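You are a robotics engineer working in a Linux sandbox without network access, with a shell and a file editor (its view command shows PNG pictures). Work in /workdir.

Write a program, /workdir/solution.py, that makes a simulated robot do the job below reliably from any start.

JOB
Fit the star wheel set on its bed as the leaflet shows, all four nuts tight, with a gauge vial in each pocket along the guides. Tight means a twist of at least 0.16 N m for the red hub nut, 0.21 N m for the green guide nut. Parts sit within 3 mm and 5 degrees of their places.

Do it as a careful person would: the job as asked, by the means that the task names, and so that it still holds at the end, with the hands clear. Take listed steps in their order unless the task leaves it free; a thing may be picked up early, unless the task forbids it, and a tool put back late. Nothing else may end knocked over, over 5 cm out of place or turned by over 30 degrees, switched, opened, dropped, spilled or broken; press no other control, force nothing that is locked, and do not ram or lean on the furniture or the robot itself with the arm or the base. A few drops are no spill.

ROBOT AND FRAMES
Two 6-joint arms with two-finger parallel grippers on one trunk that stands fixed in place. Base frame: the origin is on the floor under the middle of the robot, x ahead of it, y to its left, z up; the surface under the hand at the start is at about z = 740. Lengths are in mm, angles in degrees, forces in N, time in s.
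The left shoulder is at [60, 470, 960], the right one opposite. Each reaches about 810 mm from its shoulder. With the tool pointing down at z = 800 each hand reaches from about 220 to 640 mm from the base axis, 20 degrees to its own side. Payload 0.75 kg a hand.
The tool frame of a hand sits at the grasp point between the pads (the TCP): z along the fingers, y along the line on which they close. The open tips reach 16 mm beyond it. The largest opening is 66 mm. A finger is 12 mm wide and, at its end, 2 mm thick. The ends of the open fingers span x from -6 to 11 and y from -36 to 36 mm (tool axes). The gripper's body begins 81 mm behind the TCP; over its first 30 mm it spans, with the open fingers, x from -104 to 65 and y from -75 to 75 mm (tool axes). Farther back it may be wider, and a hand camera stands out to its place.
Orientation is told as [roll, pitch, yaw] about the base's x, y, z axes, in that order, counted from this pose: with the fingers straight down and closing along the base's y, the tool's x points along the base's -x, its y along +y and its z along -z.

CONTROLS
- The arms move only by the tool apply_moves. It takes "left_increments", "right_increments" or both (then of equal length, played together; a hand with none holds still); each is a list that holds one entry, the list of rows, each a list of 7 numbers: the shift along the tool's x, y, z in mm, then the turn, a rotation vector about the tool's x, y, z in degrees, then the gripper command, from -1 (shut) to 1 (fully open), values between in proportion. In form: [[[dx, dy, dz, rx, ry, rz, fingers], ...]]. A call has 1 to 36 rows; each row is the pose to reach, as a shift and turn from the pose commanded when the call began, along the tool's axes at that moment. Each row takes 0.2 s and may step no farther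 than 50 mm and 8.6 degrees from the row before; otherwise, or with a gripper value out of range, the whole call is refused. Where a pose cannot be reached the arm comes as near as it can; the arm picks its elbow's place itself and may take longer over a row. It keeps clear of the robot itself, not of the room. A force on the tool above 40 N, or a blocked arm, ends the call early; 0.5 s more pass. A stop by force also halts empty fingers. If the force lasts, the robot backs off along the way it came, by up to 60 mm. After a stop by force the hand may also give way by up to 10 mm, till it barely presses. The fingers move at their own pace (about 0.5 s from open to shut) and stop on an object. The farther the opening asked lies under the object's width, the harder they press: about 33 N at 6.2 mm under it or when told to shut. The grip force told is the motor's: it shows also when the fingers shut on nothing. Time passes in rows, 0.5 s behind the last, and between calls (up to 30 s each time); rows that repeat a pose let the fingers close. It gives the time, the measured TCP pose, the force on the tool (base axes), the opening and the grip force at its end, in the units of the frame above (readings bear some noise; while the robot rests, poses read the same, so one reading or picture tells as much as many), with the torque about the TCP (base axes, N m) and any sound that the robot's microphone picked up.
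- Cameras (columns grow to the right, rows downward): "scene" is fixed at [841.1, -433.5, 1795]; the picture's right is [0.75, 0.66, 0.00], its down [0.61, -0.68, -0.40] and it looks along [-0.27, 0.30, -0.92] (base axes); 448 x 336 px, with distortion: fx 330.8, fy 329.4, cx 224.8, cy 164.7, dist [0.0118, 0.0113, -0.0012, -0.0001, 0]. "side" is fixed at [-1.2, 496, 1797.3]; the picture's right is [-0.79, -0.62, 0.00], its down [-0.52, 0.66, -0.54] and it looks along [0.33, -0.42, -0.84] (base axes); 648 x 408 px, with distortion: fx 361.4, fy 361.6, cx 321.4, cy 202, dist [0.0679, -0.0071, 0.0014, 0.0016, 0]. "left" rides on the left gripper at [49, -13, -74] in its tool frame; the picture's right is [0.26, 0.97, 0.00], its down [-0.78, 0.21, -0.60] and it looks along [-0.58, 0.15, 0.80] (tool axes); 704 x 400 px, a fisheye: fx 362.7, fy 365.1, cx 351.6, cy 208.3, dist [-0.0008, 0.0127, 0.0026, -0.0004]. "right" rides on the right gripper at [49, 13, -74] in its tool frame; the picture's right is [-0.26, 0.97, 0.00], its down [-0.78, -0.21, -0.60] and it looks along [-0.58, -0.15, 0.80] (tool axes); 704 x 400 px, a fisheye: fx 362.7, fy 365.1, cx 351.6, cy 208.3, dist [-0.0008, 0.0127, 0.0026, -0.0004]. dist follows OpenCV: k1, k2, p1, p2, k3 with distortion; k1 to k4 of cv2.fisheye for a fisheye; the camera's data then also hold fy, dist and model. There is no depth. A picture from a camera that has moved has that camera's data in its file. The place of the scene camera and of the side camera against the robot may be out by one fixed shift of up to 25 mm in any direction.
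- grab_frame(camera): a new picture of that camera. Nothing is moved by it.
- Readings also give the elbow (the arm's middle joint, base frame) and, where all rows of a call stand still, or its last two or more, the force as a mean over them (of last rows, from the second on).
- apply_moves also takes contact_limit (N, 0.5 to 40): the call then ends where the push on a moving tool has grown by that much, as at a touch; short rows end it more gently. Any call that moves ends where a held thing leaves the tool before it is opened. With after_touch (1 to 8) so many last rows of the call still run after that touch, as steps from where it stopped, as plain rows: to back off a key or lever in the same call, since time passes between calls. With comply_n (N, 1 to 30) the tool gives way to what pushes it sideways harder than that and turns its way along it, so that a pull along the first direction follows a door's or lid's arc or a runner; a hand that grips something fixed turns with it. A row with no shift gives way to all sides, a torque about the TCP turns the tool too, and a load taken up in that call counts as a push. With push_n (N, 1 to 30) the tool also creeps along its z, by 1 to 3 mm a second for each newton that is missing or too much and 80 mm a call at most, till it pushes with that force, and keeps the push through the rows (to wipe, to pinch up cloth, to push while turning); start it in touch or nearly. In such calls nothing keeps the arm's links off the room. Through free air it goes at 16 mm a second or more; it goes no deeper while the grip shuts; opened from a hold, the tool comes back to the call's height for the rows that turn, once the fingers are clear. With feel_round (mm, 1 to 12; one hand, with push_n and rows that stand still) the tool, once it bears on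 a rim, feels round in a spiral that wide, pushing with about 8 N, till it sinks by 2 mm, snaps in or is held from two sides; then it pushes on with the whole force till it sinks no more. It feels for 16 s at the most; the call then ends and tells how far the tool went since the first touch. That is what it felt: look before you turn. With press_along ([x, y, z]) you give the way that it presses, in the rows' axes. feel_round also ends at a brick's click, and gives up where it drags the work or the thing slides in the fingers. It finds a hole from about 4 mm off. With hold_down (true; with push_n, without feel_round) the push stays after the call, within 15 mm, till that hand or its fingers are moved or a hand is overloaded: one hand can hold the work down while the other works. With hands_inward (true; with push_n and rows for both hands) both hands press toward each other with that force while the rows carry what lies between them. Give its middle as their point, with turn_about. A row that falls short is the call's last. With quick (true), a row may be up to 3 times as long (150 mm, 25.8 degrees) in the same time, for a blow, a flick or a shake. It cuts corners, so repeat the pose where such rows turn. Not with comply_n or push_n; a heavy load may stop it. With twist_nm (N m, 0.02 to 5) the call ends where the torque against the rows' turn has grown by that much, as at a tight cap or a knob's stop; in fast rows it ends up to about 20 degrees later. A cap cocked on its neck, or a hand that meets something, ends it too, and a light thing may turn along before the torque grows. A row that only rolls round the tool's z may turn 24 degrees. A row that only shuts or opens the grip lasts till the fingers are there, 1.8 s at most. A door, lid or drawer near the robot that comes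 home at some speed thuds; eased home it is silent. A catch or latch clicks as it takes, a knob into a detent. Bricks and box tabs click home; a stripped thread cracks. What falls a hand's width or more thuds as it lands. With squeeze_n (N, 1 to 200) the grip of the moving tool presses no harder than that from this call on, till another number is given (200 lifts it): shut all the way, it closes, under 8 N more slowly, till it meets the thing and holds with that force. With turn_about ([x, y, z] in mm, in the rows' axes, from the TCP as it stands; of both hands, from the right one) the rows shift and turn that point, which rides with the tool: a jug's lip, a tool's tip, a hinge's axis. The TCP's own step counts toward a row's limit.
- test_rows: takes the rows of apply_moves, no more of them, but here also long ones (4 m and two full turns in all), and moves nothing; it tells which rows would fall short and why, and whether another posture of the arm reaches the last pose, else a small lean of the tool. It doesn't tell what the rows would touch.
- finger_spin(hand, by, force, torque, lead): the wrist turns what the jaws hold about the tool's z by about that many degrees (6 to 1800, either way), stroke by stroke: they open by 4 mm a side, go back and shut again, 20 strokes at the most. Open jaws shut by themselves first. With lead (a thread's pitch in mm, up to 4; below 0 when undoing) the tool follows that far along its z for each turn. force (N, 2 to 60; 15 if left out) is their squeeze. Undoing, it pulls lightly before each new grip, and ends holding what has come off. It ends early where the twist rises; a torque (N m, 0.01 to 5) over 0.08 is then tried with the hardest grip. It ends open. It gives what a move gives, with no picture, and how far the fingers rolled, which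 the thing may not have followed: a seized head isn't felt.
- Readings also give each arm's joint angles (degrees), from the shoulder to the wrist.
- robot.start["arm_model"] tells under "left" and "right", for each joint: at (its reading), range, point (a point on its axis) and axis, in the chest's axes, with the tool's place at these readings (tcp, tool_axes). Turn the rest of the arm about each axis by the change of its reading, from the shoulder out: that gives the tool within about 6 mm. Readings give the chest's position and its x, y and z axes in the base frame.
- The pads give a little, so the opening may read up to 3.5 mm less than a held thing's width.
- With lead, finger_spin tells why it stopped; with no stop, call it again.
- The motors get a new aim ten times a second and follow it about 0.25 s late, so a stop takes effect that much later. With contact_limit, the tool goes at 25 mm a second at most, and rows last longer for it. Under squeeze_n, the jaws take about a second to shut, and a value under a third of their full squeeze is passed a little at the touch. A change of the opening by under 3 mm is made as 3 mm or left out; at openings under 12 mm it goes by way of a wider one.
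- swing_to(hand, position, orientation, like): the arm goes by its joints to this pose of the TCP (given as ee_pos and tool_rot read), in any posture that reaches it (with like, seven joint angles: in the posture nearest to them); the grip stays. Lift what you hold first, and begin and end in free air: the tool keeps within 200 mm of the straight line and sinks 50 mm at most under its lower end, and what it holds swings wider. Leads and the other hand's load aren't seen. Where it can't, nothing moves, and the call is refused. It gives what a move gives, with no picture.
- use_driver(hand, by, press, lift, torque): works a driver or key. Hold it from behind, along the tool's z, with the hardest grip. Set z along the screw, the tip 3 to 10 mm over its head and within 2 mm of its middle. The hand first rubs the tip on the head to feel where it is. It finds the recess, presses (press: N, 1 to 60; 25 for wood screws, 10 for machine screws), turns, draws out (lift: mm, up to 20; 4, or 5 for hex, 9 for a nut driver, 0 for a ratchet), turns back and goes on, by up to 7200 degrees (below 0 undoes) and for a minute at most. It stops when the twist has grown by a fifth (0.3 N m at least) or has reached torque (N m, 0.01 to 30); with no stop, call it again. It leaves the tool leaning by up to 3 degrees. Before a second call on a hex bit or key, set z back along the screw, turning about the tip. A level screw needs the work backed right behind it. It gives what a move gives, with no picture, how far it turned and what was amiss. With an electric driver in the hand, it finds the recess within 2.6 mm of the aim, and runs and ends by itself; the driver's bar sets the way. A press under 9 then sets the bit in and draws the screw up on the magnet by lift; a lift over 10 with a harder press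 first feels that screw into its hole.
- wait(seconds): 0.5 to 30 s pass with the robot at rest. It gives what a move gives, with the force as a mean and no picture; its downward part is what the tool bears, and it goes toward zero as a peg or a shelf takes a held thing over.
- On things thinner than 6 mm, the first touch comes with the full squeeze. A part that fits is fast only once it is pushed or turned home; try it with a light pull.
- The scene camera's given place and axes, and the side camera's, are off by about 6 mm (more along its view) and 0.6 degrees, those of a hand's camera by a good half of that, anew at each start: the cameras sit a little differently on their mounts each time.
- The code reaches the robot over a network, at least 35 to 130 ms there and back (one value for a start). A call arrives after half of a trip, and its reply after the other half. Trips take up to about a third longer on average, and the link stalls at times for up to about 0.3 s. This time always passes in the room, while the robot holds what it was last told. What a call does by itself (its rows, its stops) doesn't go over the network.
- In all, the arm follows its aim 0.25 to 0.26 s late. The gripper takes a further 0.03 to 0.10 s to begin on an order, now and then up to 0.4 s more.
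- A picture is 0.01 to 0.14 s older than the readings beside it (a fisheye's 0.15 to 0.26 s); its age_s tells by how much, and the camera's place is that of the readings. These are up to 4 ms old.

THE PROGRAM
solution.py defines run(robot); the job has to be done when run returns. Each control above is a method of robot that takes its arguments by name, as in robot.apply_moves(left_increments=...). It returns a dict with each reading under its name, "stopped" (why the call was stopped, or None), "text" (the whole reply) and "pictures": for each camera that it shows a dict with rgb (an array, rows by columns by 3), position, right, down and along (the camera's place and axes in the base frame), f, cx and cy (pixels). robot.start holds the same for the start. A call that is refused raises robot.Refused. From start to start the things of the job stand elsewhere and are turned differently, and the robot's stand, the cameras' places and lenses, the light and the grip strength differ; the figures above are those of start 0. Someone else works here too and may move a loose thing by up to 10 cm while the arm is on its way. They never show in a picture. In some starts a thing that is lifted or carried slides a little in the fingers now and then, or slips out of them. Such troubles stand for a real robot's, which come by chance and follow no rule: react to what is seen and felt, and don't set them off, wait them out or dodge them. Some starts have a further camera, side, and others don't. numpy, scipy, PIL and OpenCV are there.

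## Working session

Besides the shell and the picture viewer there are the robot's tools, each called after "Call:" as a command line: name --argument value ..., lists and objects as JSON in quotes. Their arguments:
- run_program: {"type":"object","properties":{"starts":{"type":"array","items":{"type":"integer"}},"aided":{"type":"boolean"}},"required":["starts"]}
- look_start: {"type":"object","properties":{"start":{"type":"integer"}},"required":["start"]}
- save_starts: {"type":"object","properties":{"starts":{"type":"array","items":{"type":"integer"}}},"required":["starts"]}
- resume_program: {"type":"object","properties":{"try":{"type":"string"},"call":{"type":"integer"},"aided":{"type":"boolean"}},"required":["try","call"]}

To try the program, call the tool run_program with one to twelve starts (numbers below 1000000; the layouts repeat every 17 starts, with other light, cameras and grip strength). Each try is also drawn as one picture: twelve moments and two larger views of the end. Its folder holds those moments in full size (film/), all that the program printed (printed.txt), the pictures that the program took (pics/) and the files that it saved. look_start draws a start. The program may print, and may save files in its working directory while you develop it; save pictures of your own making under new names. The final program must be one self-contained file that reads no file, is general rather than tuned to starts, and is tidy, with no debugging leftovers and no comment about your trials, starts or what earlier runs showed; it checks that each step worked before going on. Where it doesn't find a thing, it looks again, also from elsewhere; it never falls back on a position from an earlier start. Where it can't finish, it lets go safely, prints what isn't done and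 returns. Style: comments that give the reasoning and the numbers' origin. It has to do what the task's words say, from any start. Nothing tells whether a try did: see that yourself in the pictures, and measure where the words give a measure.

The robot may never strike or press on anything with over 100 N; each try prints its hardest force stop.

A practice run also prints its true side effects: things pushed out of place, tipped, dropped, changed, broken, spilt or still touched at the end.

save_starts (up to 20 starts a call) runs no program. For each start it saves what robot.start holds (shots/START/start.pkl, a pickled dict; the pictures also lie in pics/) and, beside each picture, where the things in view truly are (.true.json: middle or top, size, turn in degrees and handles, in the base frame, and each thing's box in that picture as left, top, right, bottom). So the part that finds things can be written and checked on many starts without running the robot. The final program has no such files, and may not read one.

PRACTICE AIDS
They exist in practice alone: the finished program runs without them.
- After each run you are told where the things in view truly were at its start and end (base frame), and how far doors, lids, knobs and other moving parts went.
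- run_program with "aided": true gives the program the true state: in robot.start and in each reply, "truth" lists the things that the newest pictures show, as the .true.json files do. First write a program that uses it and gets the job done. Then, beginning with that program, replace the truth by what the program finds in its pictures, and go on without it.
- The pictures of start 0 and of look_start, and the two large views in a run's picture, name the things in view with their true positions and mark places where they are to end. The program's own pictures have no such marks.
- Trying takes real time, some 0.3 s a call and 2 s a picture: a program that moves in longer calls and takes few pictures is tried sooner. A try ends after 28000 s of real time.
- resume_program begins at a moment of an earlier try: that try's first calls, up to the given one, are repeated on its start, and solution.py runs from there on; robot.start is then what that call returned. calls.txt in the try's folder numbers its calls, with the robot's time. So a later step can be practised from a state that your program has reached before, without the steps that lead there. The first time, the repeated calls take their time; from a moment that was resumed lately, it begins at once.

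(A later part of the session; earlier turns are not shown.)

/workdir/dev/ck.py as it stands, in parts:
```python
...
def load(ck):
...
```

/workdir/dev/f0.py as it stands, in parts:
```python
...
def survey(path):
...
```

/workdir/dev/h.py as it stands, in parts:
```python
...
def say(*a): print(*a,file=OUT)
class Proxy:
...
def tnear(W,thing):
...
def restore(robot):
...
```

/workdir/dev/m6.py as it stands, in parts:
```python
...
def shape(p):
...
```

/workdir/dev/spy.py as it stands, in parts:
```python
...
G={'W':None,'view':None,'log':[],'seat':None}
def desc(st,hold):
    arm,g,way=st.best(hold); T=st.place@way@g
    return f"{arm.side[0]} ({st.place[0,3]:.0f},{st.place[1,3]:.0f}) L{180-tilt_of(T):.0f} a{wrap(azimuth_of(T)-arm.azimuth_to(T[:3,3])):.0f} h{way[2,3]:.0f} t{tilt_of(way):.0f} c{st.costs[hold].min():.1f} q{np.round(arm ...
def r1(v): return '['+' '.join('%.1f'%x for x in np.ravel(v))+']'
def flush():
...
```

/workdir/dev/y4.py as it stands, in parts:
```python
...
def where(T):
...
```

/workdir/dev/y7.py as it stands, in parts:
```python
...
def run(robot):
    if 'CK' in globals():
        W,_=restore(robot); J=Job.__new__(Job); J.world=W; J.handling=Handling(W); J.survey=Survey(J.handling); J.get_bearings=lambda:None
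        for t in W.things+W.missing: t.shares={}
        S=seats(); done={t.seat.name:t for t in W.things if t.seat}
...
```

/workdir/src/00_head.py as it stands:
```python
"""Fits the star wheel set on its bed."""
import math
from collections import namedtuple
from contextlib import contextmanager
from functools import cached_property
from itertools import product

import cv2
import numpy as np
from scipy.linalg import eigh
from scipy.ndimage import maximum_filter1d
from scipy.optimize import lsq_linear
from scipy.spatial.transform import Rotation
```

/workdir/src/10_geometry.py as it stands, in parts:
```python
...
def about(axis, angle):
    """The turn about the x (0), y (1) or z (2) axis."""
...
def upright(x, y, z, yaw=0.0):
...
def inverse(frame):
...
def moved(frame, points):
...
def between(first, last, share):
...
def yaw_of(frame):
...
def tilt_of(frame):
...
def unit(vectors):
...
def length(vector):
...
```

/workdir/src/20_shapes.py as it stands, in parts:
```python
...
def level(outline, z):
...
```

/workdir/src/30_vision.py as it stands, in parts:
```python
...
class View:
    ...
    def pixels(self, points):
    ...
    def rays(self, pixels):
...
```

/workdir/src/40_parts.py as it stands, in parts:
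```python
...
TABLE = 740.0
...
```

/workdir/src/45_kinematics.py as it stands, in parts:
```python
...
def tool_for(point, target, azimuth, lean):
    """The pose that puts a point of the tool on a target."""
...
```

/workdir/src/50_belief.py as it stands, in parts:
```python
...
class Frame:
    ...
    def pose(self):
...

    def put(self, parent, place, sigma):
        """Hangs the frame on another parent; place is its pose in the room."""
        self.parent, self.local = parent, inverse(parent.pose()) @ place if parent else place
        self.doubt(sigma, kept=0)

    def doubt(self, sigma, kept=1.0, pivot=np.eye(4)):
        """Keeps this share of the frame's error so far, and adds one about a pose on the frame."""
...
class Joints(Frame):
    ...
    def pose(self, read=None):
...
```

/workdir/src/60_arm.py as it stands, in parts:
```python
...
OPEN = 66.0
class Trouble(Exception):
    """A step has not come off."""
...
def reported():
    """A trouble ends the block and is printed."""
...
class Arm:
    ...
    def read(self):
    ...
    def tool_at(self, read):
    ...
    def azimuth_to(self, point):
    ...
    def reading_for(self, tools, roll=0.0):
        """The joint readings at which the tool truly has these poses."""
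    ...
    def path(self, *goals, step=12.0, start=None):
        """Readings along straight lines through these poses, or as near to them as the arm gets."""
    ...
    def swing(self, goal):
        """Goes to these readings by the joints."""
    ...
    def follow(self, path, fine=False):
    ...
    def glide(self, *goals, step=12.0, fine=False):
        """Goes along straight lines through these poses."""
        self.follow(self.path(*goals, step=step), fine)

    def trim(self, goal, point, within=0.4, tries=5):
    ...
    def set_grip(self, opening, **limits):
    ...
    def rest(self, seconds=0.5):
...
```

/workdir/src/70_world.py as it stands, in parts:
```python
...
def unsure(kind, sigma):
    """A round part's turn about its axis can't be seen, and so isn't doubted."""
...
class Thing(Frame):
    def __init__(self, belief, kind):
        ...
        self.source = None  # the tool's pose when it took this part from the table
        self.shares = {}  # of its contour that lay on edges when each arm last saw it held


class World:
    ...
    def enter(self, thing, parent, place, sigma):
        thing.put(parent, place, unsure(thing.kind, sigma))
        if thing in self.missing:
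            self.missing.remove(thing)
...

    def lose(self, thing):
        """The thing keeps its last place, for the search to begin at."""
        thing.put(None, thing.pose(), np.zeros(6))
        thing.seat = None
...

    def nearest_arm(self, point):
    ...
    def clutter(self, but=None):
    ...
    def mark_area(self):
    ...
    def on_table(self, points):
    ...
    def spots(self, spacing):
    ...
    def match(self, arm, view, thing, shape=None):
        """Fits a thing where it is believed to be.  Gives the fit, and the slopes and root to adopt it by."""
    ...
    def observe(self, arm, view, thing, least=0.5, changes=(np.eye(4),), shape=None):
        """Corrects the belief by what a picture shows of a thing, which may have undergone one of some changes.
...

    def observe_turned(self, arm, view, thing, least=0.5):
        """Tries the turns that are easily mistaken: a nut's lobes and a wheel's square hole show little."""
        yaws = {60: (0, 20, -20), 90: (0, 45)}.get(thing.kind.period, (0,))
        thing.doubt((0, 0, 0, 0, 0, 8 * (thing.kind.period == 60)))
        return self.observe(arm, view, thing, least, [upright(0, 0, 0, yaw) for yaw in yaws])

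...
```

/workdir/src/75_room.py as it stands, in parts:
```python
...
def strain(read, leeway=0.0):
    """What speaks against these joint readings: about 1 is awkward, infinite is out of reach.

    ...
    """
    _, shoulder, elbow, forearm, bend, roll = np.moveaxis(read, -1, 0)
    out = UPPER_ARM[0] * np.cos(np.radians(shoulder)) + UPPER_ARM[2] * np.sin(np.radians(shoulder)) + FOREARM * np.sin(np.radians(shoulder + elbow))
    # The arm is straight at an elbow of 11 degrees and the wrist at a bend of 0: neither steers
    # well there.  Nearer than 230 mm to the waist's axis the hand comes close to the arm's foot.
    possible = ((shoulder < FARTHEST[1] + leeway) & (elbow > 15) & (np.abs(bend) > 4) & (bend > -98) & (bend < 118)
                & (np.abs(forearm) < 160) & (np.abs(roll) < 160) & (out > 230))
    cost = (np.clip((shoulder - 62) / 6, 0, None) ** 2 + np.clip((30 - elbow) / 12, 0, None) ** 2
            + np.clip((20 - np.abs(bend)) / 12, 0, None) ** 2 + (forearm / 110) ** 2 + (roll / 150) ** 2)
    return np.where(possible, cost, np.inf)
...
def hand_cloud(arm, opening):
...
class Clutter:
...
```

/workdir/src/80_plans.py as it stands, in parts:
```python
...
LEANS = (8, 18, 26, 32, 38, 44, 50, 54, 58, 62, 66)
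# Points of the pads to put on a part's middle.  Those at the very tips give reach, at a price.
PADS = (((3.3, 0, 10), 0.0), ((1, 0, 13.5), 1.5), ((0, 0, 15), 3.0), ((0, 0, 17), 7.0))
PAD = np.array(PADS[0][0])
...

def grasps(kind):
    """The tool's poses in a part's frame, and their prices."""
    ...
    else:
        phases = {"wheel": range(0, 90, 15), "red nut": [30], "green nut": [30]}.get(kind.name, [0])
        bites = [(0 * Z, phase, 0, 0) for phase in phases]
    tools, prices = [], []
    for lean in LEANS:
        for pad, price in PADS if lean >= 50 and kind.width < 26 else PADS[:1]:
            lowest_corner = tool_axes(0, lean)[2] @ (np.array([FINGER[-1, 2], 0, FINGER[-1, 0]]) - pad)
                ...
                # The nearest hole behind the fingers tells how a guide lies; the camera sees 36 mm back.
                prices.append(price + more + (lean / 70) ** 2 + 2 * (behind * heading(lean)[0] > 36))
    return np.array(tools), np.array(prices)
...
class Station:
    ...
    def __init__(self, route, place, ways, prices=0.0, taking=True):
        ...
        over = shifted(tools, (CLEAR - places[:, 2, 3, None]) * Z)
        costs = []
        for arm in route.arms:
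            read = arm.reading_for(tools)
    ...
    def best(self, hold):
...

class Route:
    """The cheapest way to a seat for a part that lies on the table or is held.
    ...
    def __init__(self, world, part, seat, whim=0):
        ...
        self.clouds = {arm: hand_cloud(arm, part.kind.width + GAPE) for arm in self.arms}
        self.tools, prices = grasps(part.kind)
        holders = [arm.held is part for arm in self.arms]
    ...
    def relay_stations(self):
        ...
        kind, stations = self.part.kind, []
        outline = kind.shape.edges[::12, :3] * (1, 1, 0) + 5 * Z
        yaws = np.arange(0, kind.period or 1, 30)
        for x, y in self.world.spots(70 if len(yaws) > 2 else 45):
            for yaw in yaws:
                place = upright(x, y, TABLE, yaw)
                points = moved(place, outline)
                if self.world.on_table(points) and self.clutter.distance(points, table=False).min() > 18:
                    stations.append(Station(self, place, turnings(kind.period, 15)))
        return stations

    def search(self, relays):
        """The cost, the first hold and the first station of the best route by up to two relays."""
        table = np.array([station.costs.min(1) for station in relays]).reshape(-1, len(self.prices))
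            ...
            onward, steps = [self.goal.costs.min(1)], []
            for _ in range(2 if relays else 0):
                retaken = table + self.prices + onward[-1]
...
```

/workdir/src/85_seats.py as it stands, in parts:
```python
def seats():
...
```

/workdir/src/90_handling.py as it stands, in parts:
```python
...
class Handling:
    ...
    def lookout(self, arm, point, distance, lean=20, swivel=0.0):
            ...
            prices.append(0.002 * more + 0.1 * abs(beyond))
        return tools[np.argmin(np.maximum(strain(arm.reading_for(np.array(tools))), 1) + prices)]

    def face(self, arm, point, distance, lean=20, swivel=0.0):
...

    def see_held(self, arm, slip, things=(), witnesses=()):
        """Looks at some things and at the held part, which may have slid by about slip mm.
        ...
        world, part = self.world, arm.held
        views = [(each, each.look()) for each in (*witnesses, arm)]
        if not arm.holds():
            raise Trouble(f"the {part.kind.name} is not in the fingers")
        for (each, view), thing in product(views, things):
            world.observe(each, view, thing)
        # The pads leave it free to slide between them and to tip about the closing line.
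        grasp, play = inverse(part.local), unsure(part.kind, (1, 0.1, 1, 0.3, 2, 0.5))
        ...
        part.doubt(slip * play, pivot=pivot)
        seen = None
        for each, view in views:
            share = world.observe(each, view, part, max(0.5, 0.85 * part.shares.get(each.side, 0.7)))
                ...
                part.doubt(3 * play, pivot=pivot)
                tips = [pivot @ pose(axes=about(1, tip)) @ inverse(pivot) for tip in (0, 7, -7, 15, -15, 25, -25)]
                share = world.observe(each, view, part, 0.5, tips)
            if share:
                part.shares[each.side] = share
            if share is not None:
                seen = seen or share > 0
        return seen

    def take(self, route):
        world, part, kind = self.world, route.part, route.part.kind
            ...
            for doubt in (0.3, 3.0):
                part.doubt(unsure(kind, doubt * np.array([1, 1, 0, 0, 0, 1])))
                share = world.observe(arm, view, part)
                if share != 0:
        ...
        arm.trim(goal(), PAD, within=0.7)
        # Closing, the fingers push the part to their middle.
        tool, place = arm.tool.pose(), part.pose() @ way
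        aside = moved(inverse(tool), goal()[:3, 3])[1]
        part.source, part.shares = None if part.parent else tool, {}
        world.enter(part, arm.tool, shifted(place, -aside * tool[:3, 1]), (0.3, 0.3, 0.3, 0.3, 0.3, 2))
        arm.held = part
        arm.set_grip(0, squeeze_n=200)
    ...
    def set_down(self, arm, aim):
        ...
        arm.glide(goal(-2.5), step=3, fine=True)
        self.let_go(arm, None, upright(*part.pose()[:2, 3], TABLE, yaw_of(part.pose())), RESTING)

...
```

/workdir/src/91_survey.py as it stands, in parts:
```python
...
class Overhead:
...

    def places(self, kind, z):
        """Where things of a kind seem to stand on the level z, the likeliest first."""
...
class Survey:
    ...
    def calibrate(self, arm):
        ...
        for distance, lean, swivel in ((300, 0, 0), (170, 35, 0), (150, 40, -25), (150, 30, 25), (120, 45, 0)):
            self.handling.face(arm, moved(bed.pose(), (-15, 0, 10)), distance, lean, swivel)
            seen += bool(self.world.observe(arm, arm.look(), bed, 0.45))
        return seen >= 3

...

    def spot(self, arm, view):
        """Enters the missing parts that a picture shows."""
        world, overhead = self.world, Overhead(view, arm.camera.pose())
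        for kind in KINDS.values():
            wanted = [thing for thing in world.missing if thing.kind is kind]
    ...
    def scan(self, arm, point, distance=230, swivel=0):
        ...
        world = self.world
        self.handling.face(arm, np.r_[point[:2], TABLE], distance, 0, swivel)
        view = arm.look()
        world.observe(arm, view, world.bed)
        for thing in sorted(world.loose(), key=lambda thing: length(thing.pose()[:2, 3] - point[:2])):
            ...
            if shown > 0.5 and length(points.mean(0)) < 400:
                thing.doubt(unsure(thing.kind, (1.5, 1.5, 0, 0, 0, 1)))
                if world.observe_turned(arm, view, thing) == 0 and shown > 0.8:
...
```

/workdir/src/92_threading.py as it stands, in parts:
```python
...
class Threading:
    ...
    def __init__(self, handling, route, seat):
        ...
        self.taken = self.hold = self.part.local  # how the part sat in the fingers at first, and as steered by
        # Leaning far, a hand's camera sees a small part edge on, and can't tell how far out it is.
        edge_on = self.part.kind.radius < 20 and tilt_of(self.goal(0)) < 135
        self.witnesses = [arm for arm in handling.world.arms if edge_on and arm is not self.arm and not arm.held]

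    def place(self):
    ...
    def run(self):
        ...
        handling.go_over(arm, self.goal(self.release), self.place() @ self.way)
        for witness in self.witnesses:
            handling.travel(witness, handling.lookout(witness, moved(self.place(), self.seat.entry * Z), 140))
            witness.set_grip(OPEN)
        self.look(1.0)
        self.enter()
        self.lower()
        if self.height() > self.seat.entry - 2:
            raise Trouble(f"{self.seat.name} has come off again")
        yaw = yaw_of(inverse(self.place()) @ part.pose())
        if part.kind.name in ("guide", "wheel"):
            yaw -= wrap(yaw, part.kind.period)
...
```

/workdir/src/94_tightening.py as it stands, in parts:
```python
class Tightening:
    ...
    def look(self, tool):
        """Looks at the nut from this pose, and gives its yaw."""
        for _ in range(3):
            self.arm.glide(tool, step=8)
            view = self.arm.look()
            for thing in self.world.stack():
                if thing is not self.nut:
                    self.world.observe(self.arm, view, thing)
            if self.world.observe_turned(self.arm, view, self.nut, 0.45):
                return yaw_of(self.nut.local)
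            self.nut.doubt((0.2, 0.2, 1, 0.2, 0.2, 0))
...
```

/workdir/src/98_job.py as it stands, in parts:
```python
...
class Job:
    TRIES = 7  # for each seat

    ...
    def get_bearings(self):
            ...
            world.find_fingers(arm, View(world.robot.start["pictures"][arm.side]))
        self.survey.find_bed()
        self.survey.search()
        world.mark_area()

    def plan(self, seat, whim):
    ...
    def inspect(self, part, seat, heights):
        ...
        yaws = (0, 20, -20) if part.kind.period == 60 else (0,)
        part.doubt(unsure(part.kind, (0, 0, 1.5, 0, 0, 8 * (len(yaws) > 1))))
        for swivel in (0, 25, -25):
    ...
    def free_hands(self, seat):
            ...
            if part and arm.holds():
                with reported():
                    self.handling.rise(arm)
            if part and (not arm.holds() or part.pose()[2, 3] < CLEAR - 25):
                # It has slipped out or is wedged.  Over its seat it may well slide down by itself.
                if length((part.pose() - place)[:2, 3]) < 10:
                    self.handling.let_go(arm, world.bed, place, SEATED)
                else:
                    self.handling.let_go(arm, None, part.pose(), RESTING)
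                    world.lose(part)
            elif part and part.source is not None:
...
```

View /tmp/a.png

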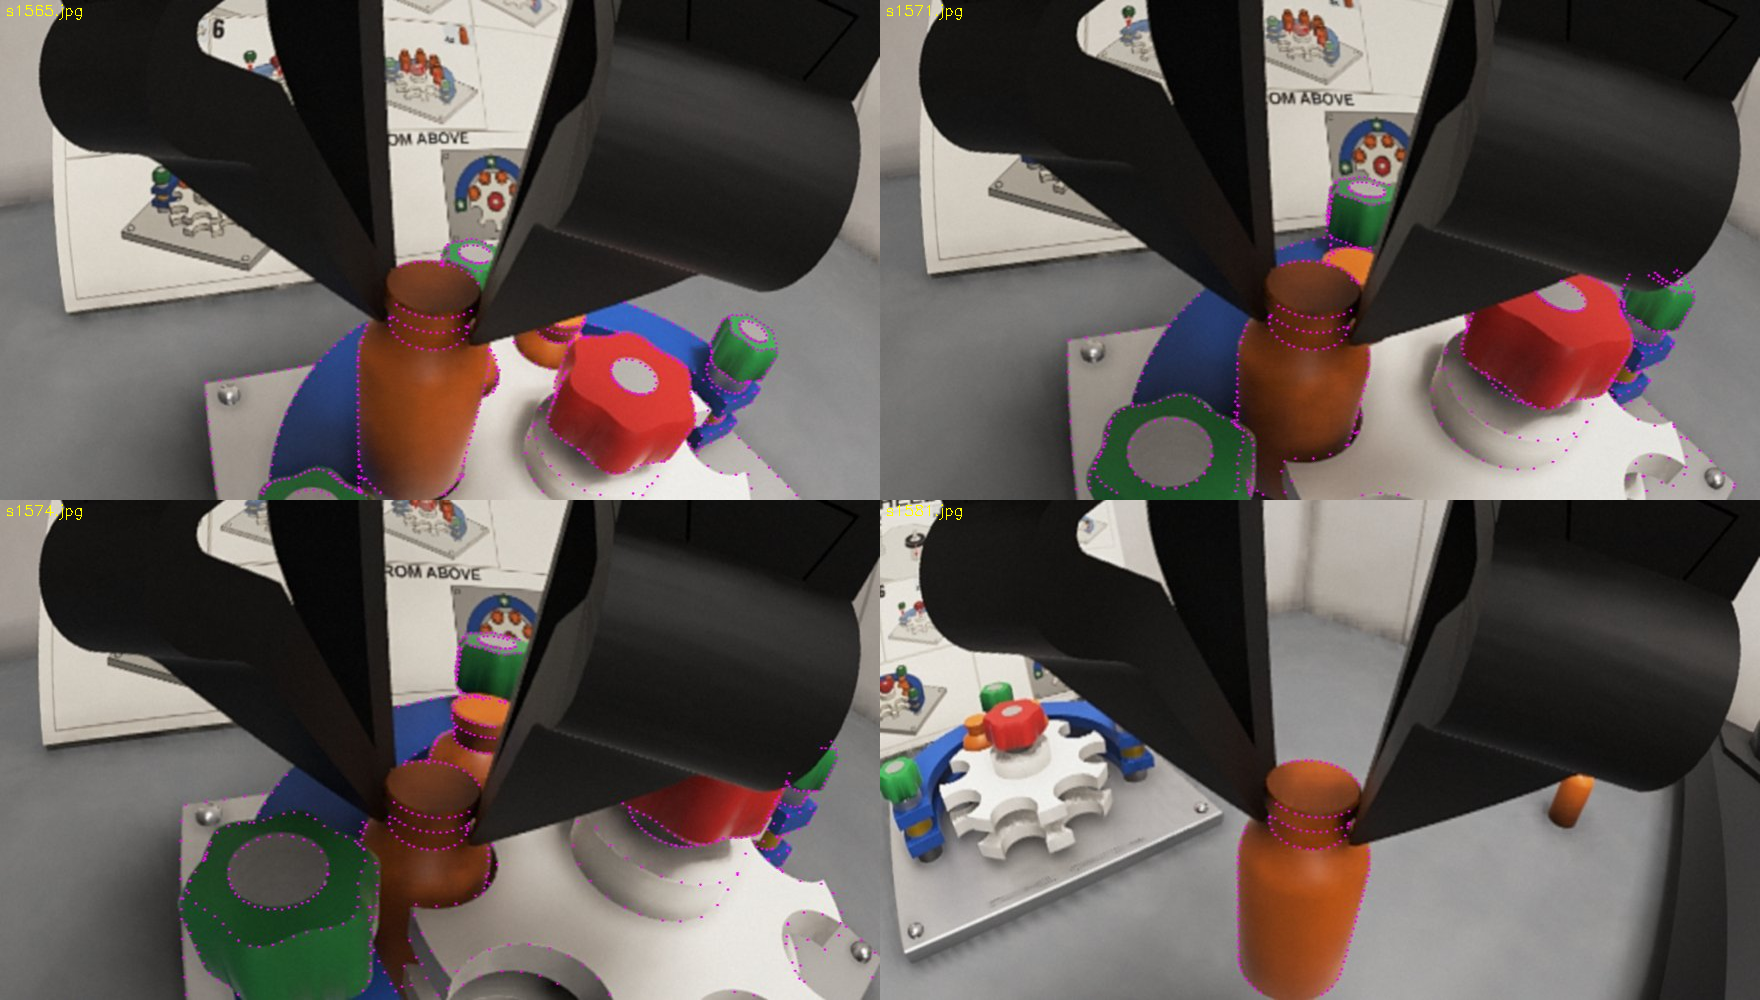

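```bash
cd /workdir && cp -r src old/src_041 && cat tools/sub.py && grep -h "SHORT" runs/041_start66/out.txt | head -3 | cut -c1-500 && cat > /tmp/e1.py <<'EOF'
from sub import sub
# --- world
f='src/70_world.py'
sub(f,'''        self.shares = {}  # of its contour that lay on edges when each arm last saw it held
''','''        self.share = 0.0  # the most of its contour that has lain on edges since then

    def is_upset(self):
        return tilt_of(self.pose()) > 45

    def stir(self, sigma):
        """Adds a doubt along and about the room's axes."""
        self.doubt(sigma if self.is_upset() else unsure(self.kind, sigma), pivot=pose(axes=self.pose()[:3, :3].T))
''')
sub(f,'''        thing.put(parent, place, unsure(thing.kind, sigma))
''','''        thing.put(parent, place)
        thing.stir(sigma)
''')
sub(f,'''thing.put(None, thing.pose(), np.zeros(6))''','''thing.put(None, thing.pose())''')
sub(f,'''    def observe_turned(self, arm, view, thing, least=0.5):
        """Tries the turns that are easily mistaken: a nut's lobes and a wheel's square hole show little."""
        yaws = {60: (0, 20, -20), 90: (0, 45)}.get(thing.kind.period, (0,))
''','''    def observe_anew(self, arm, view, thing, least, usual, changes, sigma, pivot=np.eye(4)):
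        """Tries some changes only if less than the usual share fits, and takes one only if it does clearly better."""
        share = self.observe(arm, view, thing, least)
        if share is None or share > usual:
            return share
        cover = self.belief.cover.copy()
        thing.doubt(sigma, pivot=pivot)
        better = self.observe(arm, view, thing, max(0.5, least, share + 0.08), changes)
        if not better:
            self.belief.cover = cover
        return better or share

    def observe_turned(self, arm, view, thing, least=0.5):
        """Tries the turns that are easily mistaken: a nut's lobes, a wheel's hole and a guide's ends show little."""
        if thing.kind.name == "guide":
            changes = [upright(0, 0, 0, yaw) for yaw in range(-60, 61, 12)]
            return self.observe_anew(arm, view, thing, least, 0.78, changes, (1, 1, 0, 0, 0, 4))
        yaws = {60: (0, 20, -20), 90: (0, 45)}.get(thing.kind.period, (0,))
''')
f='src/50_belief.py'
sub(f,'''    def put(self, parent, place, sigma):
        """Hangs the frame on another parent; place is its pose in the room."""
        self.parent, self.local = parent, inverse(parent.pose()) @ place if parent else place
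        self.doubt(sigma, kept=0)
''','''    def put(self, parent, place):
        """Hangs the frame on another parent, without any doubt; place is its pose in the room."""
        self.parent, self.local = parent, inverse(parent.pose()) @ place if parent else place
        self.doubt(np.zeros(6), kept=0)
''')
# --- arm
f='src/60_arm.py'
sub(f,'''        self.follow(self.path(*goals, step=step), fine)
''','''        path = self.path(*goals, step=step)
        self.follow(path, fine)
        # A push is aimed up to 18 mm beyond what it meets.
        if length((self.tool_at(path[-1]) - self.tool.pose())[:3, 3]) > 30:
            raise Trouble(f"the {self.side} arm has fallen short")
''')
# --- room
f='src/75_room.py'
sub(f,'''    _, shoulder, elbow, forearm, bend, roll = np''','''    waist, shoulder, elbow, forearm, bend, roll = np''')
sub(f,'''the hand comes close to the arm's foot.
''','''the hand comes close to the arm's foot,
    # and with the waist turned by 77 degrees the arm meets the trunk.
''')
sub(f,'''(np.abs(roll) < 160) & (out > 230))''','''(np.abs(roll) < 160) & (out > 230) & (np.abs(waist) < 72))''')
sub(f,'''            + np.clip((20 - np.abs(bend)) / 12, 0, None) ** 2 + (forearm / 110) ** 2 + (roll / 150) ** 2)''',
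'''            + np.clip((20 - np.abs(bend)) / 12, 0, None) ** 2 + np.clip((np.abs(waist) - 62) / 8, 0, None) ** 2
            + (forearm / 110) ** 2 + (roll / 150) ** 2)''')
# --- plans
f='src/80_plans.py'
sub(f,'''# Points of the pads''','''# Against a part that lies on its side or its head; turned a quarter, the hand leans by -30 to 60 degrees.
UPSET_LEANS = (-120, -105, -90, -75, -60, 75, 90, 105, 120, 135, 150)
# Points of the pads''')
sub(f,'''def grasps(kind):''','''def grasps(kind, upset):''')
sub(f,'''        phases = {"wheel": range(0, 90, 15), "red nut": [30], "green nut": [30]}.get(kind.name, [0])
''','''        # A nut is taken on two flats; lying on one, it has lobes at its sides.
        phases = {90: range(0, 90, 15), 60: [0 if upset else 30]}.get(kind.period, [0])
''')
sub(f,'''    for lean in LEANS:
        for pad, price in PADS if lean >= 50 and kind.width < 26 else PADS[:1]:''','''    for lean in LEANS + upset * UPSET_LEANS:
        for pad, price in PADS if abs(lean) >= 50 and (kind.width < 26 or upset) else PADS[:1]:''')
sub(f,'''                prices.append(price + more + (lean / 70) ** 2''','''                prices.append(price + more + min(1, (lean / 70) ** 2)''')
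sub(f,'''        costs = []
        for arm in route.arms:''','''        # The fingers are to point downward and to close level.
        prices = np.where((tools[..., 2, 2] < -0.1) & (np.abs(tools[..., 2, 1]) < 0.2), prices + 50 * tools[..., 2, 1] ** 2, np.inf)
        costs = []
        for arm in route.arms:''')
sub(f,'''grasps(part.kind)''','''grasps(part.kind, part.is_upset())''')
sub(f,'''        outline = kind.shape.edges[::12, :3] * (1, 1, 0) + 5 * Z
        yaws = np.arange(0, kind.period or 1, 30)
        for x, y in self.world.spots(70 if len(yaws) > 2 else 45):
            for yaw in yaws:
                place = upright(x, y, TABLE, yaw)
                points = moved(place, outline)
                if self.world.on_table(points) and self.clutter.distance(points, table=False).min() > 18:
                    stations.append(Station(self, place, turnings(kind.period, 15)))
        return stations
''','''        stands = [about(2, yaw) for yaw in np.arange(0, kind.period or 1, 30)]
        stands += [on_side(yaw) for yaw in range(0, 360, 45) if self.part.is_upset()]
        for (x, y), axes in product(self.world.spots(70 if len(stands) > 2 else 45), stands):
            place = resting(kind, pose((x, y, 0), axes))
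            points = level(moved(place, kind.shape.edges[::12, :3])[:, :2], TABLE + 5)
            if self.world.on_table(points) and self.clutter.distance(points, table=False).min() > 18:
                stations.append(Station(self, place, turnings(kind.period, 15)))
        return stations
''')
sub(f,'''by up to two relays''','''by up to three relays''')
sub(f,'''range(2 if relays else 0)''','''range(3 if relays else 0)''')
sub(f,'''class Route:''','''def on_side(yaw):
    """The axes of a part that lies with its top this way; a nut lies on two lobes."""
    return about(2, yaw) @ about(1, 90) @ about(2, 30)


def resting(kind, place):
    """The pose that a part takes when it is left on the table, on its foot or on its side."""
    axis = place[:3, 2]
    level_axis = Z if tilt_of(place) < 45 else unit(axis * (1, 1, 0))
    axes = Rotation.align_vectors(level_axis, axis)[0].as_matrix() @ place[:3, :3]
    return pose((*place[:2, 3], TABLE - (kind.shape.edges[:, :3] @ axes[2]).min()), axes)


class Route:''')
# --- handling
f='src/90_handling.py'
sub(f,'''        return tools[np.argmin(np.maximum(strain(arm.reading_for(np.array(tools))), 1) + prices)]
''','''        reads = arm.reading_for(np.array(tools))
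        # With the elbow nearly straight, friction alone can read as 40 N and stop a swing.
        return tools[np.argmin(np.maximum(strain(reads), 1) + 0.1 * np.fmax(32 - reads[:, 2], 0) + prices)]
''')
sub(f,'''    def see_held(''','''    def watch(self, witness, point, arm, tools):
        """Points one hand's camera at a point, clear of the other hand at these poses; tells if that worked."""
        cloud = hand_cloud(arm, arm.opening)[0]
        busy, cloud = KDTree(np.vstack([moved(tool, cloud) for tool in tools])), hand_cloud(witness, OPEN)[0]
        for distance, swivel in product((140, 170, 200, 230), (0, 15, -15, 30, -30)):
            tool = self.lookout(witness, point, distance, swivel=swivel)
            if busy.query(moved(tool, cloud))[0].min() > 50:
                with reported():
                    witness.set_grip(OPEN)
                    self.travel(witness, tool)
                    return True
        return False

    def see_held(''')
sub(f,'''        views = [(each, each.look()) for each in (*witnesses, arm)]
''','''        views = {each: each.look() for each in (*witnesses, arm)}
''')
sub(f,'''        for (each, view), thing in product(views, things):
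            world.observe(each, view, thing)
''','''        for each, thing in product(views, things):
            world.observe(each, views[each], thing)
''')
a=open(f).read(); i=a.index("        seen = None\n        for each, view in views:"); j=a.index("    def take(self, route)")
open(f,'w').write(a[:i]+'''        tips = [pivot @ pose(axes=about(1, tip)) @ inverse(pivot) for tip in (0, 7, -7, 15, -15, 25, -25)]
        # Among others of its colour, a vial shows as little as 0.4 of its contour.
        share = world.observe_anew(arm, views[arm], part, 0.35, max(0.6, 0.85 * part.share), tips, 3 * play, pivot)
        part.share = max(part.share, share or 0)
        for each in witnesses:
            world.observe(each, views[each], part, 0.55)
        return None if share is None else share > 0

'''+a[j:])
sub(f,'''                part.doubt(unsure(kind, doubt * np.array([1, 1, 0, 0, 0, 1])))
''','''                part.stir((doubt, doubt, 0, 0, 0, doubt))
''')
sub(f,'''part.source, part.shares = None if part.parent else tool, {}''','''part.source, part.share = None if part.parent or part.is_upset() else tool, 0.0''')
sub(f,'''upright(*part.pose()[:2, 3], TABLE, yaw_of(part.pose())), RESTING)''','''resting(part.kind, part.pose()), RESTING)''')
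sub('src/00_head.py','''from scipy.spatial.transform''','''from scipy.spatial import KDTree
from scipy.spatial.transform''')
# --- threading
f='src/92_threading.py'
sub(f,'''        # Leaning far, a hand's camera sees a small part edge on, and can't tell how far out it is.
        edge_on = self.part.kind.radius < 20 and tilt_of(self.goal(0)) < 135
        self.witnesses = [arm for arm in handling.world.arms if edge_on and arm is not self.arm and not arm.held]
''','''        self.witnesses = []
''')
sub(f,'''        for witness in self.witnesses:
            handling.travel(witness, handling.lookout(witness, moved(self.place(), self.seat.entry * Z), 140))
            witness.set_grip(OPEN)
        self.look(1.0)
''','''        self.look(1.0)
        # Leaning far, a hand's camera sees a small part edge on, and can't tell how far out it is.
        if part.kind.name in ("spacer", "green nut") and tilt_of(self.goal(0)) < 135:
            tools = [between(self.goal(self.release), arm.tool.pose(), share) for share in np.linspace(0, 1, 5)]
            self.witnesses = [other for other in handling.world.arms if other is not arm and not other.held
                              and handling.watch(other, moved(self.place(), self.seat.entry * Z), arm, tools)]
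''')
# --- survey
f='src/91_survey.py'
sub(f,'''            self.handling.face(arm, moved(bed.pose(), (-15, 0, 10)), distance, lean, swivel)
            seen += bool(self.world.observe(arm, arm.look(), bed, 0.45))
''','''            with reported():
                self.handling.face(arm, moved(bed.pose(), (-15, 0, 10)), distance, lean, swivel)
                seen += bool(self.world.observe(arm, arm.look(), bed, 0.45))
''')
sub(f,'''        self.handling.face(arm, np.r_[point[:2], TABLE], distance, 0, swivel)
        view = arm.look()
''','''        with reported():
            self.handling.face(arm, np.r_[point[:2], TABLE], distance, 0, swivel)
        view = arm.look()
''')
sub(f,'''thing.doubt(unsure(thing.kind, (1.5, 1.5, 0, 0, 0, 1)))''','''thing.stir((1.5, 1.5, 0, 0, 0, 1))''')
sub(f,'''    def spot(self, arm, view):
        """Enters the missing parts that a picture shows."""
        world, overhead = self.world, Overhead(view, arm.camera.pose())
''','''    def spot_fallen(self, arm, view, part, ray):
        """Enters a part that lies on a ray of sight in whatever way, on the table or on something else."""
        world, kind = self.world, part.kind
        room = world.clutter().distance(ray)
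        room = room[:np.argmax(room < 0)]

        def put(axes):
            points = (kind.shape.edges[:, :3] - kind.height / 2 * Z) @ axes.T
            middle = ray[np.flatnonzero(room > -points[:, 2].min() - 0.5).max(initial=0)]
            world.enter(part, None, pose(middle, axes) @ pose(-kind.height / 2 * Z), (4, 4, 1, 1, 1, 8))
            return self.has_room(part, part.pose())

        def share(axes):
            found = put(axes) and world.match(arm, view, part)[0]
            return found.support.mean() if found else 0

        stands = [np.eye(3), *(on_side(yaw) for yaw in range(0, 360, 20))] + [about(0, 180)] * ("nut" in kind.name)
        if not (put(max(stands, key=share)) and world.observe_turned(arm, view, part, 0.6)):
            world.lose(part)

    def spot(self, arm, view):
        """Enters the missing parts that a picture shows."""
        world, overhead = self.world, Overhead(view, arm.camera.pose())
        for part in list(world.missing):
            # Once the work has begun, a small part may have dropped.
            if world.area is not None and part.kind.name in ("vial", "red nut", "green nut", "spacer"):
                for ray in overhead.blobs(part.kind):
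                    known = Clutter([thing for thing in world.things if thing.kind is part.kind])
                    if part in world.missing and known.distance(ray, table=False).min() > 0:
                        self.spot_fallen(arm, view, part, ray)
''')
sub(f,'''    def places(self, kind, z):''','''    def blobs(self, kind):
        """Points along the rays of sight through the patches of a kind's colour."""
        mask = cv2.morphologyEx((self.paint(kind) * ~self.view.blind).astype(np.uint8), cv2.MORPH_CLOSE, np.ones((3, 3)))
        _, _, sizes, middles = cv2.connectedComponentsWithStats(mask)
        # At the camera's reach a spacer covers 140 pixels.
        return [moved(self.camera, np.outer(np.arange(60, self.REACH), self.view.rays(middle)))
                for size, middle in zip(sizes[1:, cv2.CC_STAT_AREA], middles[1:]) if size > 140]

    def places(self, kind, z):''')
# --- job
f='src/98_job.py'
sub(f,'''    TRIES = 7  # for each seat''','''    TRIES = 9  # for each seat''')
sub(f,'''        self.survey.find_bed()
        self.survey.search()
        world.mark_area()
''','''        for _ in range(3):
            with reported():
                self.survey.find_bed()
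                self.survey.search()
                world.mark_area()
                return True
        return False
''')
sub(f,'''        part.doubt(unsure(part.kind, (0, 0, 1.5, 0, 0, 8 * (len(yaws) > 1))))''','''        part.stir((0, 0, 1.5, 0, 0, 8 * (len(yaws) > 1)))''')
sub(f,'''        with reported():
            self.get_bearings()
            while self.left and self.complete(self.left[0]):
                self.left.pop(0)
            if not self.left:
                for seat in self.review():
                    print(f"{seat.name} was fitted, but is not seen at the last look")
        if self.left:
''','''        if self.get_bearings():
            while self.left and self.complete(self.left[0]):
                self.left.pop(0)
        if not self.left:
            with reported():
                for seat in self.review():
                    print(f"{seat.name} was fitted, but is not seen at the last look")
        else:
''')
sub('dev/y7.py',"J.get_bearings=lambda:None","J.get_bearings=lambda:True")
sub('dev/y7.py',"t.shares={}","t.share=0.0")
EOF
PYTHONPATH=tools python /tmp/e1.py; grep -n "unsure\|\.put(" src/*; cat dev/ck.py
```

```text
def sub(f,a,b):
    s=open(f).read(); assert s.count(a)==1,(f,a,s.count(a)); open(f,'w').write(s.replace(a,b))
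  SHORT 105 ["left hand out of reach, approached as far as the arm can: row 8 (row 8: the arm would meet the robot's body; short by 3.0 mm and 0.0 degrees)"]
  SHORT 109 ["left hand out of reach, approached as far as the arm can: row 2 (row 2: the arm would meet the robot's body; short by 21.0 mm and 0.0 degrees)"]
  SHORT 113 ["left hand out of reach, approached as far as the arm can: row 2 (row 2: the arm would meet the robot's body; short by 10.0 mm and 0.0 degrees)"]
src/50_belief.py:43:    """A pose on a parent frame (None: the room), unsure by sigma along and about its own axes."""
src/70_world.py:21:def unsure(kind, sigma):
src/70_world.py:39:        self.doubt(sigma if self.is_upset() else unsure(self.kind, sigma), pivot=pose(axes=self.pose()[:3, :3].T))
src/70_world.py:52:        thing.put(parent, place)
src/70_world.py:60:        thing.put(None, thing.pose())
src/90_handling.py:7:RESTING = np.array([2.0, 2.0, 0.3, 0.1, 0.1, 3.0])  # how unsure a part is that was left on the table
src/90_handling.py:95:        grasp, play = inverse(part.local), unsure(part.kind, (1, 0.1, 1, 0.3, 2, 0.5))
import os,sys,glob
_src=open('/workdir/solution.py').read(); os.chdir('/tmp'); exec(compile(_src,'solution.py','exec'))
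class _R: start={}; Refused=Exception
def load(ck):
    exec(open(glob.glob('/workdir/'+ck)[0]).read(),globals()); W,x=restore(_R()); return W,Handling(W)
```

```bash
cd /workdir && grep -A9 "TAKE.*nut" runs/041_start53/out.txt | grep "TAKE\|hold err" | cut -c1-170 | head -14; grep "shut\|  end" runs/041_start53/out.txt | head -24 | cut -c1-120; grep -A6 "TAKE.*red nut" runs/041_start53/out.txt | grep -o "look [0-9]*" | head -3
```

```text
TAKE n565 t766 green nut cost 3.4 p0.8 l (465,71) L62 a-22 h0 t0 c0.4 q[46, 104, 45, -41] -> l (699,38) L62 a-1 h0 t0 c2.2 q[69, 37, -10, 10]
  hold err [0.9 0.2 -0.9] [-0.3 3.7 -1.7] w 25.0 truth ([467.0, 64.0, 855.0], [842.0, 868.0], -7.0, 0)
TAKE n730 t1074 green nut cost 0.3 p0.1 l (344,198) L18 a-28 h0 t0 c0.2 q[23, 123, -29, 18] -> l (610,126) L18 a-0 h0 t0 c0.0 q[60, 36, -2, 64]
  hold err [-0.1 0.1 -1.0] [0.0 0.6 0.3] w 25.0 truth ([348.0, 192.0, 857.0], [844.0, 870.0], -72.0, 0)
TAKE n878 t1396 green nut cost 2.3 p0.7 l (398,451) L58 a-49 h0 t0 c0.8 q[35, 138, 81, -59] -> l (612,-50) L58 a-4 h0 t0 c0.8 q[66, 42, -19, 13]
  hold err [0.3 -0.1 0.8] [-0.2 -1.0 1.2] w 25.0 truth ([404.0, 446.0, 858.0], [845.0, 871.0], -53.0, 0)
TAKE n1037 t1743 red nut cost 0.9 p0.2 l (379,93) L32 a-44 h0 t0 c0.6 q[37, 102, -55, 30] -> l (611,38) L32 a-0 h0 t0 c0.0 q[63, 32, -3, 51]
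  hold err [0.5 -0.0 -1.1] [0.1 0.0 0.4] w 36.7 truth ([381.0, 86.0, 856.0], [843.0, 869.0], -95.0, 0)
     shut [-1.1 1.6 -1.6] a4 ph-11 y19 w25.7 f-8 q69.2,12,17
     end [0.2 -2.0 -1.2] a-10 ph0 y16 w25.0 f-10 q69.4,-43,15
     shut [-1.1 1.7 0.6] a4 ph-14 y16 w26.1 f-11 q69.1,13,17
     end [0.3 -1.8 1.1] a-10 ph1 y16 w25.0 f-3 q69.4,-43,16
     shut [0.1 1.7 -0.5] a4 ph-14 y16 w26.1 f-8 q69.3,14,16
     end [1.6 -2.2 1.1] a-10 ph0 y16 w25.0 f-7 q69.5,-44,15
     shut [10.0 -0.2 -0.3] a-9 ph2 y-39 w25.0 f-8 q47.6,-16,26
     end [11.0 -0.1 1.4] a-25 ph5 y-52 w25.4 f-1 q47.8,-66,25
     shut [9.7 -0.6 -0.6] a-10 ph-10 y-52 w26.5 f-1 q47.7,-17,27
     end [11.6 -0.1 1.0] a-25 ph4 y-53 w25.4 f3 q48.0,-62,26
     shut [10.1 -0.5 0.1] a-10 ph-11 y-53 w26.5 f-11 q47.6,-17,27
     end [11.6 -0.2 1.8] a-25 ph4 y-53 w25.4 f6 q47.9,-65,26
     shut [10.5 0.2 1.1] a15 ph5 y-62 w25.7 f-8 q56.3,18,35
     end [11.9 0.2 0.0] a-9 ph16 y-76 w27.3 f4 q56.5,-15,34
     shut [10.1 0.0 0.8] a1 ph6 y-76 w25.7 f-9 q56.3,-1,35
     end [13.0 0.1 3.0] a-24 ph29 y-77 w28.5 f10 q56.5,-41,33
     shut [11.9 0.1 2.7] a-1 ph6 y-77 w25.7 f-3 q56.2,-2,34
     end [15.8 0.3 5.5] a-25 ph30 y-78 w26.1 f14 q56.6,-47,32
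     shut [10.8 0.4 1.0] a-6 ph5 y-39 w37.8 f-2 q59.9,-9,41
     end [14.4 0.1 2.6] a-31 ph-30 y-39 w41.3 f13 q60.5,-53,38
     shut [8.7 0.4 -1.0] a-5 ph5 y-39 w37.8 f-4 q59.7,-8,41
     end [10.6 -0.0 -0.6] a-31 ph30 y-39 w42.5 f5 q60.1,-50,39
look 1042
look 1045
look 1051
```

```bash
cd /workdir && cat > /tmp/e2.py <<'EOF'
from sub import sub
f='src/80_plans.py'
sub(f,'''        # A nut is taken on two flats; lying on one, it has lobes at its sides.
''','''        # The pads lie flat on a nut when they point 30 degrees off a lobe; lying, it offers only the other way.
''')
sub(f,'''    """The axes of a part that lies with its top this way; a nut lies on two lobes."""
    return about(2, yaw) @ about(1, 90) @ about(2, 30)
''','''    """The axes of a part that lies with its top this way."""
    return about(2, yaw) @ about(1, 90)
''')
sub('src/91_survey.py','(4, 4, 1, 1, 1, 8)','(4, 4, 2, 1, 1, 8)')
sub('src/90_handling.py','''        # Closing, the fingers push the part to their middle.
        tool, place = arm.tool.pose(), part.pose() @ way
''','''        tool, place = arm.tool.pose(), part.pose() @ way
        if length(moved(tool, PAD) - moved(goal(), PAD)) > 6:
            raise Trouble(f"the {arm.side} hand does not get to the {kind.name}")
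        # Closing, the fingers push the part to their middle.
''')
sub('dev/spy.py','''return f"{arm.side[0]} ({st''','''return f"{arm.side[0]} T{tilt_of(st.place):.0f} g{180-tilt_of(g):.0f} ({st''')
sub('dev/spy.py','''{yaw_of(t.pose()):.0f} {(tnear(s.world,t) or [0])[0]}\'''','''{yaw_of(t.pose()):.0f} T{tilt_of(t.pose()):.0f} mid {r1(moved(t.pose(),t.kind.height/2*Z))} {tnear(s.world,t)}\'''')
EOF
PYTHONPATH=tools python /tmp/e2.py
cat > dev/f1.py <<'EOF'

# drop test: take a part, tip it, let it fall, then find it and stand it up again
@guarded
def run(robot):
    if 'CK' in globals():
        W,_=restore(robot); J=Job.__new__(Job); J.world=W; J.handling=Handling(W); J.survey=Survey(J.handling)
        for t in W.things+W.missing: t.share=0.0
        G['W']=W
    else:
        J=Job(Proxy(robot)); W=G['W']=J.world; J.get_bearings()
    H=J.handling; S=seats(); dice=np.random.default_rng(int(abs(W.arms[0].joints.offsets[3])*1000))
    order=[12,9,4,11,13,10]; order=list(np.roll(order,dice.integers(6)))[:4]
    for k in order:
        seat=S[k]; say('=== DROP',seat.name)
        try:
            route=J.plan(seat,0); J.survey.check_on(route.origin.best(route.hold)[0],route.part); route=J.plan(seat,0); H.take(route)
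            part=route.part; arm=[a for a in W.arms if a.held][0]
            tool=arm.tool.pose(); lean=180-tilt_of(tool); new=lean-55 if lean>28 else lean+52
            mid=moved(part.pose(),part.kind.height/2*Z); loc=moved(inverse(tool),mid)
            az=arm.azimuth_to(mid)+dice.uniform(-25,25)
            arm.glide(tool_for(loc,mid,az,new),tool_for(loc,np.r_[mid[:2],TABLE+part.kind.height/2+dice.uniform(18,45)],az,new))
            H.let_go(arm,None,part.pose(),RESTING); W.lose(part); arm.rest(2)
        except Trouble as e:
            say('SETUP FAILED',e); J.free_hands(seat); continue
        for tries in range(4):
            with reported():
                if tries: J.free_hands(seat)
                J.survey.search()
                if part in W.missing: say('NOT FOUND'); break
                for _ in range(5):
                    if not part.is_upset(): break
                    if not part.parent: J.survey.check_on(W.nearest_arm(part.pose()[:3,3]),part)
                    t0=time.process_time(); route=Route(W,part,seat,max(0,tries-1)); say('plan %.1f s'%(time.process_time()-t0),route.cost)
                    if not route.target: raise Trouble('no route')
                    if route.origin: H.take(route); route=Route(W,part,seat,max(0,tries-1))
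                    if not route.target: raise Trouble('no route held')
                    if route.target is route.goal:
                        sts=[s for s in route.relay_stations() if tilt_of(s.place)<45]; route.target=min(sts,key=lambda s:s.costs[route.hold].min())
                        while not route.target.check(route.hold): route.target=min(sts,key=lambda s:s.costs[route.hold].min())
                    H.relay(route)
                J.survey.check_on(W.nearest_arm(part.pose()[:3,3]),part); flush()
                say('RESULT',part.kind.name,part in W.missing,r1(part.pose()[:3,3]),'%.0f'%tilt_of(part.pose()),tnear(W,part)); break
    flush()
EOF
python tools/build.py dev/h.py dev/spy.py dev/f1.py && cat > /tmp/t1.py <<'EOF'
exec(open('/workdir/dev/ck.py').read())
W,H=load('runs/041_start53/ck_s0_*.txt'); G['W']=W
for t in W.things: t.share=0
S=seats()
for k in (12,9,4,11):
    seat=S[k]; part=[t for t in W.things if t.kind is seat.kind][0]; p0=part.pose().copy()
    t0=time.time(); r=Route(W,part,seat); print(seat.name,'%.1f'%(time.time()-t0),r.cost,desc(r.origin,r.hold))
    for axes in [on_side(y) for y in (0,90,180,270)]+[about(0,180)]*('nut' in seat.name):
        pl=pose((*p0[:2,3],0),axes); pl[2,3]=TABLE-(part.shape.edges[:,:3]@axes[2]).min(); part.local=pl
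        t0=time.time(); r=Route(W,part,seat); print('   %.1f s'%(time.time()-t0),'%.1f'%r.cost,r.target and desc(r.origin,r.hold),'->',r.target and desc(r.target,r.hold))
    part.local=p0
EOF
timeout 550 python /tmp/t1.py
```

```text
the vial at 22.5 degrees 0.3 7.613880380082117 r T0 g8 (520,-201) L8 a-0 h0 t0 c0.0 q[40, 79, -1, 52]
   1.2 s 9.5 r T90 g105 (520,-201) L15 a-27 h0 t0 c0.1 q[51, 68, -11, 47] -> r T90 g105 (490,-75) L15 a43 h0 t0 c0.2 q[64, 42, 11, 63]
   1.2 s 9.4 r T90 g75 (520,-201) L16 a54 h0 t0 c0.7 q[62, 46, -17, 77] -> r T0 g75 (490,-75) L75 a2 h0 t0 c0.1 q[45, 111, -5, -52]
   1.2 s 9.1 r T90 g58 (520,-201) L32 a146 h0 t0 c0.8 q[34, 112, -66, 23] -> r T0 g58 (420,-145) L58 a3 h0 t0 c0.0 q[29, 131, -6, -39]
   1.5 s 11.0 r T90 g62 (520,-201) L29 a-114 h0 t0 c1.0 q[44, 85, 34, 54] -> r T0 g62 (490,-75) L62 a2 h0 t0 c0.1 q[39, 110, -6, -32]
the left green nut 0.0 0.2823283967951261 l T0 g18 (345,198) L18 a-28 h0 t0 c0.2 q[24, 123, -30, 19]
   0.1 s 1.0 l T90 g66 (345,198) L24 a41 h0 t0 c0.1 q[43, 87, -17, 69] -> l T0 g66 (611,125) L66 a-0 h0 t0 c0.0 q[45, 92, -1, -24]
   0.1 s 1.4 l T90 g66 (345,198) L24 a131 h0 t0 c0.5 q[25, 125, -55, 24] -> l T0 g66 (611,125) L66 a-0 h0 t0 c0.0 q[45, 92, -1, -24]
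   0.1 s 1.4 l T90 g66 (345,198) L24 a-133 h0 t0 c0.5 q[25, 126, 52, 24] -> l T0 g66 (611,125) L66 a-0 h0 t0 c0.0 q[45, 92, -1, -24]
   0.1 s 0.9 l T90 g66 (345,198) L24 a-44 h0 t0 c0.0 q[43, 87, 13, 68] -> l T0 g66 (611,125) L66 a-0 h0 t0 c0.0 q[45, 92, -1, -24]
   1.0 s 10.5 l T180 g150 (345,198) L30 a-16 h0 t0 c0.0 q[48, 80, 4, 80] -> l T90 g150 (420,135) L60 a-2 h0 t0 c0.0 q[41, 122, 1, -45]
the left spacer 0.6 7.1189837815565475 r T0 g8 (558,-141) L8 a-3 h0 t0 c0.0 q[58, 54, -2, 59]
   2.3 s 9.4 r T90 g105 (558,-141) L15 a-33 h0 t0 c0.1 q[57, 57, -12, 53] -> r T90 g105 (350,-5) L15 a-13 h0 t0 c0.0 q[47, 79, -7, 39]
   2.3 s 9.6 r T90 g105 (558,-141) L15 a56 h0 t0 c0.2 q[60, 51, 13, 61] -> r T90 g105 (350,-5) L15 a-13 h0 t0 c0.0 q[47, 79, -7, 39]
   2.3 s 8.4 r T90 g54 (558,-141) L36 a146 h0 t0 c0.7 q[48, 85, -54, 29] -> r T0 g54 (350,-75) L54 a6 h0 t0 c0.0 q[37, 126, -12, -38]
   2.5 s 9.9 r T90 g90 (558,-141) L0 a57 h0 t0 c0.4 q[65, 40, -1, 74] -> r T90 g90 (420,-5) L0 a-53 h0 t0 c0.1 q[62, 45, -1, 71]
the red nut 0.0 0.9098451903271285 l T0 g32 (379,93) L32 a-48 h0 t0 c0.6 q[37, 101, -54, 33]
   0.0 s 1.1 l T90 g75 (379,93) L15 a48 h0 t0 c0.1 q[53, 62, -13, 74] -> l T0 g75 (612,37) L75 a-0 h0 t0 c0.0 q[53, 78, -2, -29]
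   0.0 s 1.8 l T90 g75 (379,93) L15 a138 h0 t0 c0.8 q[35, 98, -20, 35] -> l T0 g75 (612,37) L75 a-0 h0 t0 c0.0 q[53, 78, -2, -29]
   0.0 s 1.5 l T90 g75 (379,93) L15 a-128 h0 t0 c0.5 q[37, 95, 17, 40] -> l T0 g75 (612,37) L75 a-0 h0 t0 c0.0 q[53, 78, -2, -29]
   0.0 s 1.0 l T90 g75 (379,93) L15 a-39 h0 t0 c0.0 q[55, 58, 6, 77] -> l T0 g75 (612,37) L75 a-0 h0 t0 c0.0 q[53, 78, -2, -29]
   0.9 s 10.7 l T180 g150 (379,93) L30 a-69 h0 t0 c0.2 q[56, 64, 24, 76] -> l T90 g150 (350,65) L60 a9 h0 t0 c0.1 q[40, 121, -21, -43]
```

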